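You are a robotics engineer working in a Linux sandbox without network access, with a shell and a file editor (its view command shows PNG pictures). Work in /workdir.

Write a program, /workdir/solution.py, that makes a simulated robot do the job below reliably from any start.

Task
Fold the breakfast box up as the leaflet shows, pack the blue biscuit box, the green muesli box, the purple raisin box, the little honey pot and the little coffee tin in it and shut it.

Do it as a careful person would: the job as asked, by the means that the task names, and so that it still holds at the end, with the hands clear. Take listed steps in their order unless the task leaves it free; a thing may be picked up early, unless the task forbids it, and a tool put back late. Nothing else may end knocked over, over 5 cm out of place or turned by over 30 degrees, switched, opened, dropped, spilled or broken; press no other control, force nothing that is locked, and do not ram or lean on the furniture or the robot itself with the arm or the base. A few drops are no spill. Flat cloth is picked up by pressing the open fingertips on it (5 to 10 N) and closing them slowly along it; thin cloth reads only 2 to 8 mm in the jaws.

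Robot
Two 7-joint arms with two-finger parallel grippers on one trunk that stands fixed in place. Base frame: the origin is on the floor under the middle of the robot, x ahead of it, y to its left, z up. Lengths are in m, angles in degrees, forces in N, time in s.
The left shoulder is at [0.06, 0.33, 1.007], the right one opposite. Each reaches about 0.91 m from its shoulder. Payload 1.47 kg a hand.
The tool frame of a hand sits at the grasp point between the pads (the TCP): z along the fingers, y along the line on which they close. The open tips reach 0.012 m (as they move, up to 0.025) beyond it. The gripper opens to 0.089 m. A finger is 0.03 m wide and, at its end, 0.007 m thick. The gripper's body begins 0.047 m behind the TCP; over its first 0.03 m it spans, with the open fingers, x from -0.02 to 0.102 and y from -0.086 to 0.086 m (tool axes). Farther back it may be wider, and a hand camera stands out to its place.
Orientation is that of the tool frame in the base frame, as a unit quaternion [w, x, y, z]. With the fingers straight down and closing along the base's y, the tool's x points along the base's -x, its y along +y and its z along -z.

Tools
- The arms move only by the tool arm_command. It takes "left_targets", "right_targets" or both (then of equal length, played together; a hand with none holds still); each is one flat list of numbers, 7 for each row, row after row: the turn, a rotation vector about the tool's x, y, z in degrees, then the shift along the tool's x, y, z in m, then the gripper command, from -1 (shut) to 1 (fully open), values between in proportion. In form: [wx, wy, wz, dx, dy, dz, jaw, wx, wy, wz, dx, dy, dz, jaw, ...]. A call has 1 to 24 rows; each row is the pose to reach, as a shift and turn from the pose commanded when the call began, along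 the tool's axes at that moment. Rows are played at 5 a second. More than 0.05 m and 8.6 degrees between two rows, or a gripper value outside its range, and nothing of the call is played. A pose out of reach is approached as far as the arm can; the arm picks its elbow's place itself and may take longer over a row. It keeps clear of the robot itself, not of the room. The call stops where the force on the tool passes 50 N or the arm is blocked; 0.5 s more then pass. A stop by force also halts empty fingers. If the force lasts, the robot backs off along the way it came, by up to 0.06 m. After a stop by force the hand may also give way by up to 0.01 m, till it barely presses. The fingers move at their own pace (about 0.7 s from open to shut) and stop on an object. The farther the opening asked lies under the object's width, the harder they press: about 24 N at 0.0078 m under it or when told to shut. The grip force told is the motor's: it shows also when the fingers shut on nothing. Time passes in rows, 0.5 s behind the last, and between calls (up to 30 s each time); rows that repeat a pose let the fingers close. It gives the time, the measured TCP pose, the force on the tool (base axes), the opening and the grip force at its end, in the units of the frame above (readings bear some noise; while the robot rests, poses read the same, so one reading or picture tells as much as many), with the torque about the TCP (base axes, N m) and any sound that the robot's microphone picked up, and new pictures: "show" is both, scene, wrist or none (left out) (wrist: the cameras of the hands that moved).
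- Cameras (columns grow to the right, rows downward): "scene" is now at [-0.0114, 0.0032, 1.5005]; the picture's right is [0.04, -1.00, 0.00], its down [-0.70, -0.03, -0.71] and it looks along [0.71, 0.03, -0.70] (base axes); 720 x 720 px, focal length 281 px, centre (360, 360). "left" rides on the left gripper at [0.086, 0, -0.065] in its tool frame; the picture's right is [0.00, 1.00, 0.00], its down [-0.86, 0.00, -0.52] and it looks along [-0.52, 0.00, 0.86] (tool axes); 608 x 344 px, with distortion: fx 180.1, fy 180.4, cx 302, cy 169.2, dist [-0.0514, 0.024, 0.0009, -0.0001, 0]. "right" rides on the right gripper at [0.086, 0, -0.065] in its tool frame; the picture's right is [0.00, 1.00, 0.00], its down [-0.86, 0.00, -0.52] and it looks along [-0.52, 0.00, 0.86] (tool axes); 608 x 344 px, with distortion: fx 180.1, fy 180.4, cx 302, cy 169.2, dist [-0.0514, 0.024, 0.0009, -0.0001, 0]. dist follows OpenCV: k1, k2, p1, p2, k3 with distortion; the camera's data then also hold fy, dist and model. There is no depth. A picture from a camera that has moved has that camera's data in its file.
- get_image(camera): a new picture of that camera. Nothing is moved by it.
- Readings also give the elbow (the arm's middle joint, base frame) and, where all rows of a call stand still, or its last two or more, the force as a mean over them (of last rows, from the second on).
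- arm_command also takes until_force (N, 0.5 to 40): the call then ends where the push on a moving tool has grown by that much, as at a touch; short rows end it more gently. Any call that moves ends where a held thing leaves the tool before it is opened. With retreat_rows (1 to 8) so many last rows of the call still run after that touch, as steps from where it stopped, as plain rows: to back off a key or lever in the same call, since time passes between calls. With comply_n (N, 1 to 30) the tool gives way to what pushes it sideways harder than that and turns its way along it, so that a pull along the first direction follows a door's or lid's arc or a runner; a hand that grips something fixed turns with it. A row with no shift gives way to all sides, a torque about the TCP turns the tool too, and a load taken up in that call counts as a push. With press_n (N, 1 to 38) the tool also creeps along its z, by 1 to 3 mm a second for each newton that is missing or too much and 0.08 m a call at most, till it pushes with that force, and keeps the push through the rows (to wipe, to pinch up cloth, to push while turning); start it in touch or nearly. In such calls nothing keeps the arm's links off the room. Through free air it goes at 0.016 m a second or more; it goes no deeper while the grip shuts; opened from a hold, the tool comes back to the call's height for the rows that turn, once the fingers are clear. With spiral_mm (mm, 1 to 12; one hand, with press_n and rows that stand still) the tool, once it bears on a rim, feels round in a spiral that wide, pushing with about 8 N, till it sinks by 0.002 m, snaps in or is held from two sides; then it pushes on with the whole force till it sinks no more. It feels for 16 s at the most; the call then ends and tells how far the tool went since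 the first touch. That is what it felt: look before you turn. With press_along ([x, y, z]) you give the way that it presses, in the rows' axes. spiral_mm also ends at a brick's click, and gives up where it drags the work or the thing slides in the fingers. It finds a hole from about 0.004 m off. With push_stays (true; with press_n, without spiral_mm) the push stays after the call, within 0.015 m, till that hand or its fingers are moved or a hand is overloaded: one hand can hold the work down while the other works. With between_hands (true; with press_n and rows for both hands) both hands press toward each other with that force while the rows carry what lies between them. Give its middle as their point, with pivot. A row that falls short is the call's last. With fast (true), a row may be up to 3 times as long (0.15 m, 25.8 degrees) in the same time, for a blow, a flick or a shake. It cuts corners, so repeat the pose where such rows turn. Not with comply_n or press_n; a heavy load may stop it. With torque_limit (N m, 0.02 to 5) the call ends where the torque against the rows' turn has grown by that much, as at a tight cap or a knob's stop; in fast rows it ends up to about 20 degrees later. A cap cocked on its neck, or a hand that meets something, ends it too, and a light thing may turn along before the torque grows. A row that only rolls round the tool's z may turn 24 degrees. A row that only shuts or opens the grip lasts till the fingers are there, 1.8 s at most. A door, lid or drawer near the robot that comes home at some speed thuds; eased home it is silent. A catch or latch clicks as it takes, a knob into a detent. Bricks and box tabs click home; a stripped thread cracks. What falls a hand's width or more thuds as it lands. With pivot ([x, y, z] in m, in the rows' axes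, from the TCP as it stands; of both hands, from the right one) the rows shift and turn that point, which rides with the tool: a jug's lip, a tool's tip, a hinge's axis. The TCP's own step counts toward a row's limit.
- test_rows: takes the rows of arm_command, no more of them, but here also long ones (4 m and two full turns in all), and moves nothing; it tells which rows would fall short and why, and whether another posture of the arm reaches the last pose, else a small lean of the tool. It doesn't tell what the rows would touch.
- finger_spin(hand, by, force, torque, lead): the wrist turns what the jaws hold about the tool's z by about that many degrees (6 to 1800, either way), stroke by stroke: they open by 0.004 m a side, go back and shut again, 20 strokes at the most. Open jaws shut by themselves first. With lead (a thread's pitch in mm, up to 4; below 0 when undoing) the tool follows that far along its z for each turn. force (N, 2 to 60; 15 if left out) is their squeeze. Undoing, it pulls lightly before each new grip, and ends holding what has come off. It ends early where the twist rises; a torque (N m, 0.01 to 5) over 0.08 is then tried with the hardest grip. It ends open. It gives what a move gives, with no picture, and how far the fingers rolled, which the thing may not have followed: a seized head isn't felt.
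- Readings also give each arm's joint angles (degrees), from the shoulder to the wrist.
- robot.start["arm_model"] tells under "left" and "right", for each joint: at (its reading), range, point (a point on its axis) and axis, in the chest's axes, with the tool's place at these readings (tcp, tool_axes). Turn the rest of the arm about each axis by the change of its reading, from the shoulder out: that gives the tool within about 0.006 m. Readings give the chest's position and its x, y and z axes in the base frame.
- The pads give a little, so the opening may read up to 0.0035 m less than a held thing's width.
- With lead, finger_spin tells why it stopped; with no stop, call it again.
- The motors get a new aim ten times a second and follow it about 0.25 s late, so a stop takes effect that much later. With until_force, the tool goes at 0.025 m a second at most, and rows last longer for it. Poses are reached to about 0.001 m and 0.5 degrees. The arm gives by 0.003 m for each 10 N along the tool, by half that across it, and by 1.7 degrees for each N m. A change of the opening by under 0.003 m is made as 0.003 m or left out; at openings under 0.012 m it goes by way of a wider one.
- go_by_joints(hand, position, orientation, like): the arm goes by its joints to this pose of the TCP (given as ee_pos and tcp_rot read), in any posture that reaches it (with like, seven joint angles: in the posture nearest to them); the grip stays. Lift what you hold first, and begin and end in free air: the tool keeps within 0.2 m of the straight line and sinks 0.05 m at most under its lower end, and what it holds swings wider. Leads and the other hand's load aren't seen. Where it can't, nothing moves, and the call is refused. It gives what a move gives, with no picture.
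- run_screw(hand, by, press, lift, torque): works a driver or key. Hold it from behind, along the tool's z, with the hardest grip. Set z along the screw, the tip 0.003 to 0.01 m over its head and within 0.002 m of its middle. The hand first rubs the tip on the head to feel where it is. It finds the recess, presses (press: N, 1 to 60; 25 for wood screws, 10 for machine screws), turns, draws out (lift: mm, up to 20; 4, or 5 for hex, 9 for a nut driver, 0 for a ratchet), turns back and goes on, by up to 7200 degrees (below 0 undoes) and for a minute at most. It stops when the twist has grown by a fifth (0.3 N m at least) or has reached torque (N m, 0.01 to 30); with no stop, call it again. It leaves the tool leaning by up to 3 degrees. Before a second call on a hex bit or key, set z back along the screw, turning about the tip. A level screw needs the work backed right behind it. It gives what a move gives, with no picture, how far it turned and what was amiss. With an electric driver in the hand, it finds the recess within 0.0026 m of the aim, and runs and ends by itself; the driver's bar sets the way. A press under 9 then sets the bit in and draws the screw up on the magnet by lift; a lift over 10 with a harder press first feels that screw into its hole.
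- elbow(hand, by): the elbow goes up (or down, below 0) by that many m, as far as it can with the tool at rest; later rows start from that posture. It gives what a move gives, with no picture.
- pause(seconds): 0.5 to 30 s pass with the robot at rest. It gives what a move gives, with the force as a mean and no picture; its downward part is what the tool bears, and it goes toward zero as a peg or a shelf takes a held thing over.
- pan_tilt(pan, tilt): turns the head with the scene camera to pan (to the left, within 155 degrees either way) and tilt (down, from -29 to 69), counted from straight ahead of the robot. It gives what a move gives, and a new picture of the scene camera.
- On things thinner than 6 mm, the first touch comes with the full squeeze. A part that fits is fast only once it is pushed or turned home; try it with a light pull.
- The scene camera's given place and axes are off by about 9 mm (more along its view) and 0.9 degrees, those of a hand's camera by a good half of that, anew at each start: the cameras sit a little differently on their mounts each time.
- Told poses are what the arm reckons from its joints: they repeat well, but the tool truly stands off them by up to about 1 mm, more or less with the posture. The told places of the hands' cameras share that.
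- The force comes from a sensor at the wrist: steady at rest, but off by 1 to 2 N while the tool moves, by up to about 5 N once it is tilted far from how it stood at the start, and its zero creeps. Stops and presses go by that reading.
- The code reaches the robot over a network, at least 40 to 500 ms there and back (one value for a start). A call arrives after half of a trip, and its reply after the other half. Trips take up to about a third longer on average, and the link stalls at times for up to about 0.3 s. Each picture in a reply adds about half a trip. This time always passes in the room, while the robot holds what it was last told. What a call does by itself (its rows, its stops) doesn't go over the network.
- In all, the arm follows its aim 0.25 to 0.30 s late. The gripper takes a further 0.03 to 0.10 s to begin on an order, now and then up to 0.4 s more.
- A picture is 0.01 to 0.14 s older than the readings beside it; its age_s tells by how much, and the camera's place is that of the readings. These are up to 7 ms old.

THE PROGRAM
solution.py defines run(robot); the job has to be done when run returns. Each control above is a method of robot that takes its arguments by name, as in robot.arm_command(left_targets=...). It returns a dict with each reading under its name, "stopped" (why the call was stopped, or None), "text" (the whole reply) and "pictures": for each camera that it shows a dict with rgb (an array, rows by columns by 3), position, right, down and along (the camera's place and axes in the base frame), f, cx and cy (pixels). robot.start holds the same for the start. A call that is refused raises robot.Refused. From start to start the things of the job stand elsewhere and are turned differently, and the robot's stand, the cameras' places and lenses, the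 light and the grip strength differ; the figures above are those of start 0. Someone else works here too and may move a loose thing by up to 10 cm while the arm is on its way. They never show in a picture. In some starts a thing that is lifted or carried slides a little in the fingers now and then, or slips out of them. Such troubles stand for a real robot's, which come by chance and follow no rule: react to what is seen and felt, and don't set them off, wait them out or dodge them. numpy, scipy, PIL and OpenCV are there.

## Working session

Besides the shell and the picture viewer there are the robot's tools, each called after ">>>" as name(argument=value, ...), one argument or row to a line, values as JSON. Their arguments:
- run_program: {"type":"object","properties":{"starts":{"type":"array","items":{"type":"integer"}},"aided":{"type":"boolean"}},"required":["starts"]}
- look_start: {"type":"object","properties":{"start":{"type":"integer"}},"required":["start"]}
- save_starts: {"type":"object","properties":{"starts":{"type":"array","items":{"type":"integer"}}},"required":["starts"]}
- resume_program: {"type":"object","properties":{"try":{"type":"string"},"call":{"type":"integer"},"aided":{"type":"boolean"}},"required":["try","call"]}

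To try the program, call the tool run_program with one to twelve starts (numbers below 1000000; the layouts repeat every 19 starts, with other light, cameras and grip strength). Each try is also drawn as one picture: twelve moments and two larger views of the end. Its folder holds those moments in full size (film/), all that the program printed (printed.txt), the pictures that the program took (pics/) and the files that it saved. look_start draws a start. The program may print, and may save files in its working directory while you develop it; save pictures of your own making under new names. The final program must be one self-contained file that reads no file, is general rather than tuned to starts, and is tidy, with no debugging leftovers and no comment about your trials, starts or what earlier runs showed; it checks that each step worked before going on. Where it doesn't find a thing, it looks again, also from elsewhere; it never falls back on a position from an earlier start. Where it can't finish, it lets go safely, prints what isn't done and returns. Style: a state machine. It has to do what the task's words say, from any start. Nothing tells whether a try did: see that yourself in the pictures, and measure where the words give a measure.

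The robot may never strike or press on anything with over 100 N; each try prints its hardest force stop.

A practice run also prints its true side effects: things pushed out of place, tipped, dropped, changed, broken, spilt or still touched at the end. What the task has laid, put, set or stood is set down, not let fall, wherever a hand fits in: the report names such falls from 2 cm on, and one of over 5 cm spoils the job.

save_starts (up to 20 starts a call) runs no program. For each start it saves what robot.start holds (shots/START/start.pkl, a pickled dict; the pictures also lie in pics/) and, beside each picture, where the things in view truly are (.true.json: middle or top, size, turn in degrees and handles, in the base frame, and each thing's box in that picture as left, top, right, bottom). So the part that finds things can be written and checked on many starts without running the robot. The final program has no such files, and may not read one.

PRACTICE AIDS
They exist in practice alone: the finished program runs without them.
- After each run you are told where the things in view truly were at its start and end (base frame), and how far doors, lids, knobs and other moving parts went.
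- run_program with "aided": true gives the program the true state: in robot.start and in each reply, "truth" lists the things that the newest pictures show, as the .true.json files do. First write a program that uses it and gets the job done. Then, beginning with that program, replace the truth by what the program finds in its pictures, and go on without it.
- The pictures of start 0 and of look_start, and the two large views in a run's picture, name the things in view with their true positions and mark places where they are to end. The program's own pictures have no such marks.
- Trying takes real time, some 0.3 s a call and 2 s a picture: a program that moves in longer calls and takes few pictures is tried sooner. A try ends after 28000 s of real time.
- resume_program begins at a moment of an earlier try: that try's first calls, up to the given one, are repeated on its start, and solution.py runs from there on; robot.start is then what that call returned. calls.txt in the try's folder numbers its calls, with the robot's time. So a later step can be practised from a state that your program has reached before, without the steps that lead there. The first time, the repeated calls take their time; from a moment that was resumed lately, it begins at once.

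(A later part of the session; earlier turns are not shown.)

>>> run_program(
  starts=[153,154,155,157],
)

```text
start 153: the program ran to its end; ended at 1280 s after 409 calls; force stops 0; side effects: none; picture: runs/060_start153/film.png
truly, at the start (base frame, m): breakfast box middle [0.54, -0.076, 0.741], turned -108.0 degrees; blue biscuit box middle [0.628, 0.173, 0.75], turned -70.0 degrees; breakfast box inside top [0.541, -0.077, 0.743], turned -108.0 degrees; green muesli box middle [0.472, -0.298, 0.75], turned -179.0 degrees; purple raisin box middle [0.702, 0.077, 0.749], turned -178.0 degrees; little honey pot middle [0.464, -0.46, 0.75], turned -60.0 degrees; little coffee tin middle [0.521, 0.215, 0.75], turned -81.0 degrees; breakfast box right side middle [0.5, -0.197, 0.741], turned to 0.0 degrees (shut 90.0, open 0.0); breakfast box right back ear middle [0.587, -0.225, 0.741], turned to 0.0 degrees (shut 90.0, open 0.0); breakfast box right front ear middle [0.413, -0.168, 0.741], turned to -0.0 degrees (shut 90.0, open 0.0); breakfast box right lid wing middle [0.676, -0.242, 0.741], turned to 0.0 degrees (shut 90.0, open 0.0); breakfast box back wall middle [0.627, -0.105, 0.741], turned to -0.0 degrees (shut 90.0, open 0.0); breakfast box front wall middle [0.453, -0.048, 0.741], turned to -0.0 degrees (shut 90.0, open 0.0); breakfast box wall top middle [0.426, -0.039, 0.741], turned to -0.0 degrees (shut 90.0, open 0.0); breakfast box inner wall middle [0.399, -0.03, 0.741], turned to -0.0 degrees (shut 90.0, open 0.0); breakfast box lid middle [0.709, -0.131, 0.741], turned to -0.0 degrees (shut 90.0, open 0.0)
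truly, at the end (base frame, m): breakfast box middle [0.511, -0.101, 0.741], turned -1.0 degrees; blue biscuit box middle [0.469, -0.075, 0.753], turned 179.0 degrees; breakfast box inside top [0.511, -0.099, 0.743], turned -1.0 degrees; green muesli box middle [0.558, -0.077, 0.753], turned 179.0 degrees; purple raisin box middle [0.513, -0.123, 0.752], turned -1.0 degrees; little honey pot middle [0.573, -0.127, 0.753], turned -91.0 degrees; little coffee tin middle [0.449, -0.123, 0.753], turned -142.0 degrees; breakfast box wall top middle [0.51, -0.164, 0.792], turned to 86.8 degrees (shut 90.0, open 0.0); breakfast box front wall middle [0.51, -0.167, 0.767], turned to 89.4 degrees (shut 90.0, open 0.0); breakfast box lid flap middle [0.51, -0.156, 0.773], turned to 89.3 degrees (shut 90.0, open 0.0); breakfast box inner wall middle [0.51, -0.16, 0.767], turned to 92.4 degrees (shut 90.0, open 0.0); breakfast box left side middle [0.409, -0.099, 0.767], turned to 89.1 degrees (shut 90.0, open 0.0); breakfast box left lid wing middle [0.415, -0.096, 0.774], turned to 93.0 degrees (shut 90.0, open 0.0); breakfast box lid middle [0.511, -0.094, 0.792], turned to 90.5 degrees (shut 90.0, open 0.0)
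truly, parts that move: breakfast box right side turns from 90 (shut) to 0 (open) degrees: 0 at the start, 0 to 135.7 on the way, 89.1 at the end; breakfast box right back ear turns from 90 (shut) to 0 (open) degrees: 0 at the start, -2.5 to 151.5 on the way, 89.5 at the end; breakfast box right front ear turns from 90 (shut) to 0 (open) degrees: -0 at the start, -2.5 to 143.8 on the way, 89.6 at the end; breakfast box right lid wing turns from 90 (shut) to 0 (open) degrees: 0 at the start, 0 to 156.2 on the way, 92.3 at the end; breakfast box back wall turns from 90 (shut) to 0 (open) degrees: -0 at the start, -1.5 to 90.5 on the way, 88.6 at the end; breakfast box front wall turns from 90 (shut) to 0 (open) degrees: -0 at the start, -0.4 to 90.9 on the way, 89.4 at the end; breakfast box wall top turns from 90 (shut) to 0 (open) degrees: -0 at the start, -0 to 97.7 on the way, 86.8 at the end; breakfast box inner wall turns from 90 (shut) to 0 (open) degrees: -0 at the start, -0 to 108.5 on the way, 92.4 at the end
The box is folded, packed and shut.

start 154: the program ran to its end; ended at 1227 s after 409 calls; force stops 0; side effects: none; picture: runs/060_start154/film.png
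truly, at the start (base frame, m): breakfast box middle [0.577, 0.0, 0.741], turned -63.0 degrees; blue biscuit box middle [0.582, 0.315, 0.75], turned -3.0 degrees; breakfast box inside top [0.578, 0.001, 0.743], turned -63.0 degrees; green muesli box middle [0.678, -0.27, 0.75], turned 75.0 degrees; purple raisin box middle [0.727, 0.345, 0.749], turned -114.0 degrees; little honey pot middle [0.819, -0.132, 0.75], turned -147.0 degrees; little coffee tin middle [0.843, 0.34, 0.75], turned 98.0 degrees; breakfast box inner wall middle [0.445, -0.067, 0.741], turned to -0.0 degrees (shut 90.0, open 0.0); breakfast box wall top middle [0.47, -0.054, 0.741], turned to -0.0 degrees (shut 90.0, open 0.0); breakfast box right front ear middle [0.552, -0.154, 0.741], turned to -0.0 degrees (shut 90.0, open 0.0); breakfast box front wall middle [0.495, -0.041, 0.741], turned to -0.0 degrees (shut 90.0, open 0.0); breakfast box left side middle [0.519, 0.113, 0.741], turned to 0.0 degrees (shut 90.0, open 0.0); breakfast box left back ear middle [0.6, 0.155, 0.741], turned to 0.0 degrees (shut 90.0, open 0.0); breakfast box right side middle [0.635, -0.112, 0.741], turned to 0.0 degrees (shut 90.0, open 0.0); breakfast box left front ear middle [0.437, 0.071, 0.741], turned to -0.0 degrees (shut 90.0, open 0.0); breakfast box left lid wing middle [0.686, 0.186, 0.741], turned to 0.0 degrees (shut 90.0, open 0.0)
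truly, at the end (base frame, m): breakfast box middle [0.554, -0.105, 0.741], turned -1.0 degrees; blue biscuit box middle [0.513, -0.079, 0.753], turned -1.0 degrees; breakfast box inside top [0.554, -0.103, 0.743], turned -1.0 degrees; green muesli box middle [0.603, -0.079, 0.753], turned -1.0 degrees; purple raisin box middle [0.556, -0.13, 0.752], turned 179.0 degrees; little honey pot middle [0.615, -0.132, 0.753], turned -179.0 degrees; little coffee tin middle [0.493, -0.13, 0.753], turned 77.0 degrees; breakfast box wall top middle [0.553, -0.169, 0.792], turned to 85.0 degrees (shut 90.0, open 0.0); breakfast box left side middle [0.452, -0.103, 0.767], turned to 89.2 degrees (shut 90.0, open 0.0); breakfast box left lid wing middle [0.457, -0.099, 0.773], turned to 91.0 degrees (shut 90.0, open 0.0); breakfast box front wall middle [0.553, -0.172, 0.767], turned to 89.4 degrees (shut 90.0, open 0.0); breakfast box inner wall middle [0.553, -0.165, 0.768], turned to 94.2 degrees (shut 90.0, open 0.0); breakfast box lid flap middle [0.553, -0.16, 0.771], turned to 87.3 degrees (shut 90.0, open 0.0); breakfast box lid middle [0.554, -0.098, 0.792], turned to 92.3 degrees (shut 90.0, open 0.0)
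truly, parts that move: breakfast box inner wall turns from 90 (shut) to 0 (open) degrees: -0 at the start, -0 to 109.3 on the way, 94.2 at the end; breakfast box wall top turns from 90 (shut) to 0 (open) degrees: -0 at the start, -0 to 98.2 on the way, 85 at the end; breakfast box right front ear turns from 90 (shut) to 0 (open) degrees: -0 at the start, -2.2 to 144.9 on the way, 89.6 at the end; breakfast box front wall turns from 90 (shut) to 0 (open) degrees: -0 at the start, -0.1 to 90.7 on the way, 89.4 at the end; breakfast box left side turns from 90 (shut) to 0 (open) degrees: 0 at the start, 0 to 134.7 on the way, 89.2 at the end; breakfast box left back ear turns from 90 (shut) to 0 (open) degrees: 0 at the start, -0.9 to 153.5 on the way, 89.4 at the end; breakfast box right side turns from 90 (shut) to 0 (open) degrees: 0 at the start, 0 to 135.5 on the way, 89.2 at the end; breakfast box left front ear turns from 90 (shut) to 0 (open) degrees: -0 at the start, -0.9 to 143.7 on the way, 89.6 at the end
The box is folded, packed and shut.

start 155: the program ran to its end; ended at 1176 s after 395 calls; force stops 0; side effects: none; picture: runs/060_start155/film.png
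truly, at the start (base frame, m): breakfast box middle [0.554, 0.089, 0.741], turned -115.0 degrees; blue biscuit box middle [0.617, 0.302, 0.75], turned -68.0 degrees; breakfast box inside top [0.556, 0.088, 0.743], turned -115.0 degrees; green muesli box middle [0.687, -0.219, 0.75], turned -80.0 degrees; purple raisin box middle [0.782, 0.273, 0.749], turned 20.0 degrees; little honey pot middle [0.609, -0.217, 0.75], turned 60.0 degrees; little coffee tin middle [0.471, 0.416, 0.75], turned -53.0 degrees; breakfast box left front ear middle [0.523, 0.242, 0.741], turned to -0.0 degrees (shut 90.0, open 0.0); breakfast box left side middle [0.607, 0.204, 0.741], turned to 0.0 degrees (shut 90.0, open 0.0); breakfast box left back ear middle [0.69, 0.166, 0.741], turned to 0.0 degrees (shut 90.0, open 0.0); breakfast box right side middle [0.501, -0.026, 0.741], turned to 0.0 degrees (shut 90.0, open 0.0); breakfast box right front ear middle [0.417, 0.012, 0.741], turned to -0.0 degrees (shut 90.0, open 0.0); breakfast box front wall middle [0.471, 0.127, 0.741], turned to -0.0 degrees (shut 90.0, open 0.0); breakfast box wall top middle [0.445, 0.139, 0.741], turned to -0.0 degrees (shut 90.0, open 0.0); breakfast box right back ear middle [0.584, -0.064, 0.741], turned to 0.0 degrees (shut 90.0, open 0.0); breakfast box inner wall middle [0.42, 0.151, 0.741], turned to -0.0 degrees (shut 90.0, open 0.0)
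truly, at the end (base frame, m): breakfast box middle [0.51, -0.104, 0.741], turned -1.0 degrees; blue biscuit box middle [0.468, -0.078, 0.753], turned 180.0 degrees; breakfast box inside top [0.51, -0.103, 0.743], turned -1.0 degrees; green muesli box middle [0.558, -0.081, 0.753], turned 179.0 degrees; purple raisin box middle [0.51, -0.13, 0.752], turned -1.0 degrees; little honey pot middle [0.573, -0.131, 0.753], turned 29.0 degrees; little coffee tin middle [0.448, -0.128, 0.753], turned -114.0 degrees; breakfast box wall top middle [0.509, -0.168, 0.792], turned to 87.1 degrees (shut 90.0, open 0.0); breakfast box front wall middle [0.509, -0.171, 0.767], turned to 89.4 degrees (shut 90.0, open 0.0); breakfast box lid flap middle [0.509, -0.159, 0.773], turned to 88.0 degrees (shut 90.0, open 0.0); breakfast box inner wall middle [0.509, -0.164, 0.767], turned to 92.1 degrees (shut 90.0, open 0.0); breakfast box left side middle [0.408, -0.103, 0.767], turned to 89.2 degrees (shut 90.0, open 0.0); breakfast box left lid wing middle [0.414, -0.099, 0.774], turned to 93.4 degrees (shut 90.0, open 0.0); breakfast box lid middle [0.51, -0.097, 0.793], turned to 91.5 degrees (shut 90.0, open 0.0)
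truly, parts that move: breakfast box left front ear turns from 90 (shut) to 0 (open) degrees: -0 at the start, -4.4 to 145.2 on the way, 89.6 at the end; breakfast box left side turns from 90 (shut) to 0 (open) degrees: 0 at the start, 0 to 136.7 on the way, 89.2 at the end; breakfast box left back ear turns from 90 (shut) to 0 (open) degrees: 0 at the start, -4.3 to 152.2 on the way, 89.4 at the end; breakfast box right side turns from 90 (shut) to 0 (open) degrees: 0 at the start, 0 to 135.9 on the way, 89.2 at the end; breakfast box right front ear turns from 90 (shut) to 0 (open) degrees: -0 at the start, -2.9 to 142.5 on the way, 89.6 at the end; breakfast box front wall turns from 90 (shut) to 0 (open) degrees: -0 at the start, -0.5 to 90.8 on the way, 89.4 at the end; breakfast box wall top turns from 90 (shut) to 0 (open) degrees: -0 at the start, -0 to 98 on the way, 87.1 at the end; breakfast box right back ear turns from 90 (shut) to 0 (open) degrees: 0 at the start, -2.9 to 152.2 on the way, 89.4 at the end
Trouble in packing the things: the left hand has not got hold
The box is folded, packed and shut.

start 157: the program ran to its end; ended at 1101 s after 393 calls; force stops 0; side effects: none; picture: runs/060_start157/film.png
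truly, at the start (base frame, m): breakfast box middle [0.504, -0.097, 0.741], turned -108.0 degrees; blue biscuit box middle [0.515, 0.135, 0.75], turned 100.0 degrees; breakfast box inside top [0.506, -0.098, 0.743], turned -108.0 degrees; green muesli box middle [0.599, -0.341, 0.75], turned -179.0 degrees; purple raisin box middle [0.605, 0.107, 0.749], turned 17.0 degrees; little honey pot middle [0.508, -0.329, 0.75], turned 51.0 degrees; little coffee tin middle [0.773, 0.02, 0.75], turned 73.0 degrees; breakfast box right side middle [0.466, -0.218, 0.741], turned to 0.0 degrees (shut 90.0, open 0.0); breakfast box right back ear middle [0.553, -0.245, 0.741], turned to 0.0 degrees (shut 90.0, open 0.0); breakfast box right front ear middle [0.378, -0.19, 0.741], turned to -0.0 degrees (shut 90.0, open 0.0); breakfast box left front ear middle [0.455, 0.052, 0.741], turned to -0.0 degrees (shut 90.0, open 0.0); breakfast box left side middle [0.543, 0.024, 0.741], turned to 0.0 degrees (shut 90.0, open 0.0); breakfast box right lid wing middle [0.642, -0.262, 0.741], turned to 0.0 degrees (shut 90.0, open 0.0); breakfast box wall top middle [0.39, -0.061, 0.741], turned to -0.0 degrees (shut 90.0, open 0.0); breakfast box front wall middle [0.417, -0.069, 0.741], turned to -0.0 degrees (shut 90.0, open 0.0); breakfast box inner wall middle [0.363, -0.052, 0.741], turned to -0.0 degrees (shut 90.0, open 0.0)
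truly, at the end (base frame, m): breakfast box middle [0.486, -0.104, 0.741], turned 0.0 degrees; blue biscuit box middle [0.447, -0.081, 0.753], turned 0.0 degrees; breakfast box inside top [0.486, -0.102, 0.743], turned 0.0 degrees; green muesli box middle [0.536, -0.078, 0.753], turned -179.0 degrees; purple raisin box middle [0.488, -0.129, 0.752], turned 0.0 degrees; little honey pot middle [0.552, -0.13, 0.753], turned 21.0 degrees; little coffee tin middle [0.426, -0.131, 0.753], turned 55.0 degrees; breakfast box wall top middle [0.486, -0.167, 0.792], turned to 86.6 degrees (shut 90.0, open 0.0); breakfast box front wall middle [0.486, -0.17, 0.767], turned to 89.4 degrees (shut 90.0, open 0.0); breakfast box inner wall middle [0.486, -0.163, 0.767], turned to 92.6 degrees (shut 90.0, open 0.0); breakfast box lid flap middle [0.486, -0.159, 0.771], turned to 88.2 degrees (shut 90.0, open 0.0); breakfast box left side middle [0.385, -0.103, 0.767], turned to 89.2 degrees (shut 90.0, open 0.0); breakfast box left lid wing middle [0.39, -0.1, 0.773], turned to 92.1 degrees (shut 90.0, open 0.0); breakfast box lid middle [0.486, -0.097, 0.792], turned to 91.6 degrees (shut 90.0, open 0.0); breakfast box left back ear middle [0.413, -0.04, 0.767], turned to 89.5 degrees (shut 90.0, open 0.0)
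truly, parts that move: breakfast box right side turns from 90 (shut) to 0 (open) degrees: 0 at the start, 0 to 135.3 on the way, 89.2 at the end; breakfast box right back ear turns from 90 (shut) to 0 (open) degrees: 0 at the start, -2 to 153.2 on the way, 89.5 at the end; breakfast box right front ear turns from 90 (shut) to 0 (open) degrees: -0 at the start, -2 to 144.3 on the way, 89.6 at the end; breakfast box left front ear turns from 90 (shut) to 0 (open) degrees: -0 at the start, -4.2 to 143.3 on the way, 89.6 at the end; breakfast box left side turns from 90 (shut) to 0 (open) degrees: 0 at the start, 0 to 136.6 on the way, 89.2 at the end; breakfast box right lid wing turns from 90 (shut) to 0 (open) degrees: 0 at the start, 0 to 153.5 on the way, 90.3 at the end; breakfast box wall top turns from 90 (shut) to 0 (open) degrees: -0 at the start, -0 to 97.6 on the way, 86.6 at the end; breakfast box front wall turns from 90 (shut) to 0 (open) degrees: -0 at the start, -0.1 to 90.7 on the way, 89.4 at the end
The box is folded, packed and shut.
```

View /workdir/runs/060_start155/film.png

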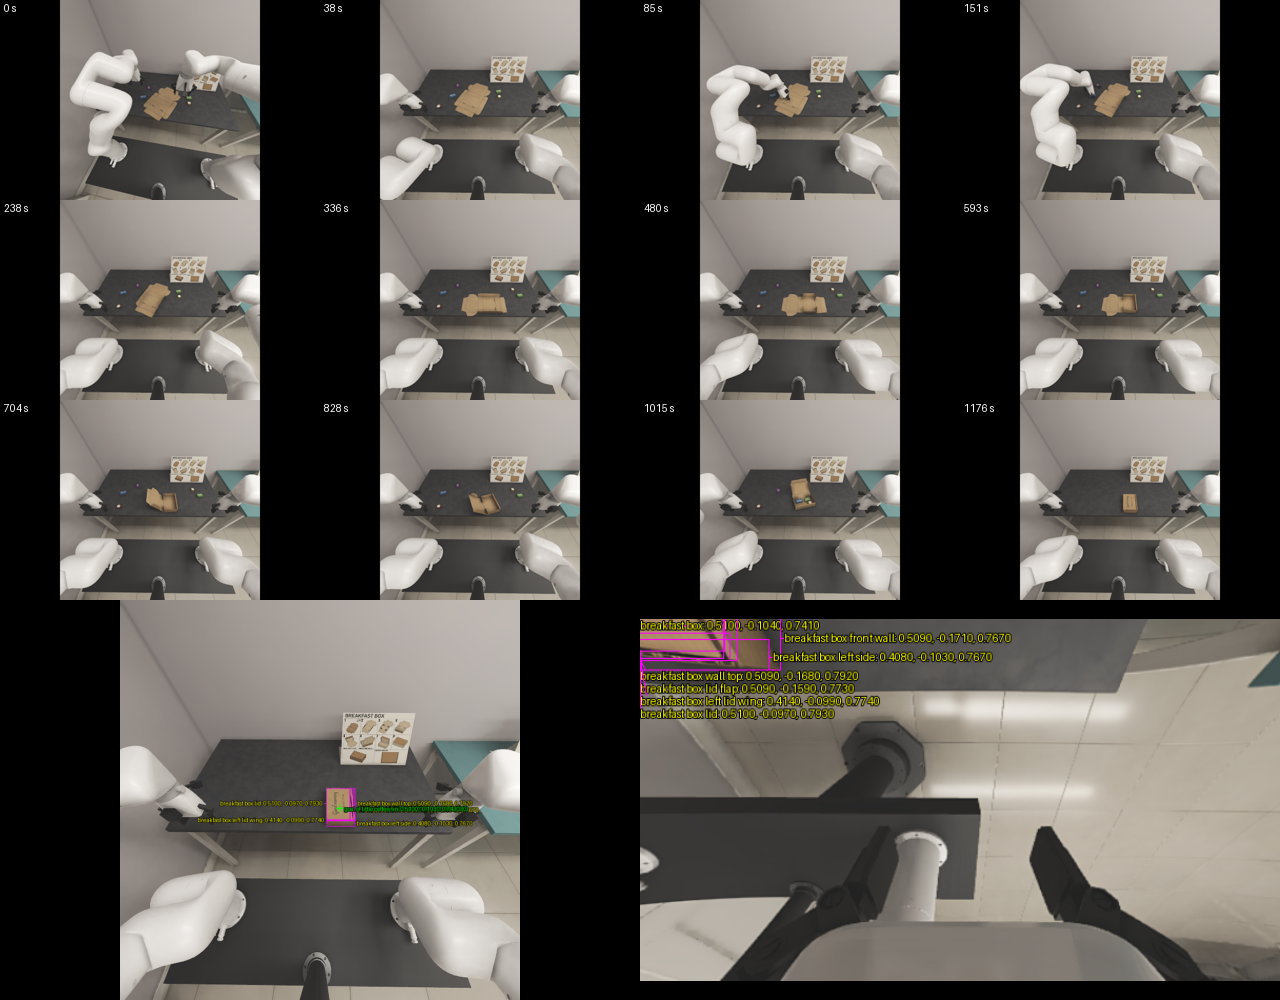

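```bash
cd /workdir && for r in runs/060_*; do echo $r $(grep -c go_by_joints $r/calls.txt); done; grep -n go_by_joints runs/060_start155/calls.txt | cut -c1-160; cat dev/scan.py | head -40
```

```text
runs/060_start153 4
runs/060_start154 2
runs/060_start155 2
runs/060_start157 3
1:1 4.4 s go_by_joints
2:2 7.8 s go_by_joints
import sys,re,glob,pickle; sys.path.insert(0,'/workdir/dev'); sys.dont_write_bytecode=True
import main as M,numpy as np
for d in sorted(glob.glob('/workdir/runs/'+sys.argv[1])):
    L=open(d+'/log.txt').read().splitlines(); print('#',d[14:],L[-2][:60],L[-1]); st=''; out=[]; errs=[]; ang=[]
    for l in L:
        if l.startswith('=='): st=l.split()[1]; continue
        if l.startswith(('Trouble','Not done','Traceback')): out.append(l[:150])
        if m:=re.match(r' +table (.*)',l): out.append('table '+m.group(1))
        if m:=re.match(r' +box .*err \[ *([-\d.]+) +([-\d.]+) *\] ([-\d.]+)(.*)',l):
            errs.append([abs(float(x)) for x in m.groups()[:3]])
            ang+=[f'{k}={a}/{b}' for k,a,b in re.findall(r'(\w+)=(-?\d+)/(-?\d+)',m.group(4)) if abs(int(a)-int(b))>4 and k not in('FL','WT','IW','rfE','lfE') or st=='ears' and k in('rfE','lfE') and abs(int(a)-int(b))>4]
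        if re.match(r' *\d+ ',l):
            F=[np.linalg.norm([float(x) for x in f.split(',')]) for f in re.findall(r'F\(([-\d,]+)\)',l)]; n=l.split()[0]
            if F and max(F)>31: out.append(f'{n}:{st}:F{max(F):.0f}')
            if F and 'travel' in l and max(F)>5 and st not in('',): out.append(f'{n}:{st}:travelF{max(F):.0f}')
            if '##' in l:
                t=l.split('##')[1].strip()
                if 'ELBOW' in l or ('touch' in t and ('set_down' in l or 'feel_table' in l)): continue
                out.append(f'{n}:{st}:'+re.sub(r'stopped in row \d+ ','',t).replace('the held thing left the tool','left')[:70])
            if st in('sides','ears','front_wall','lid_edges','back_wall') and re.search(r' (biscuit|muesli|coffee|honey|raisin)\(',l) and 'carry' not in l and 'set_down' not in l and 'park' not in l: out.append(f'{n}:{st}:moved '+' '.join(re.findall(r' (biscuit|muesli|coffee|honey|raisin)\(',l)))
    s=pickle.load(open(d+'/snaps.pkl','rb')); tr=pickle.loads(s[max(s)])[1]['tries']
    print('  ',' | '.join(out)); print('   err',np.max(errs,0),'angles',' '.join(dict.fromkeys(ang)),'tries',{k.split()[-2] if k.endswith(('box','pot','tin')) else k:v for k,v in tr.items() if v>1})
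```

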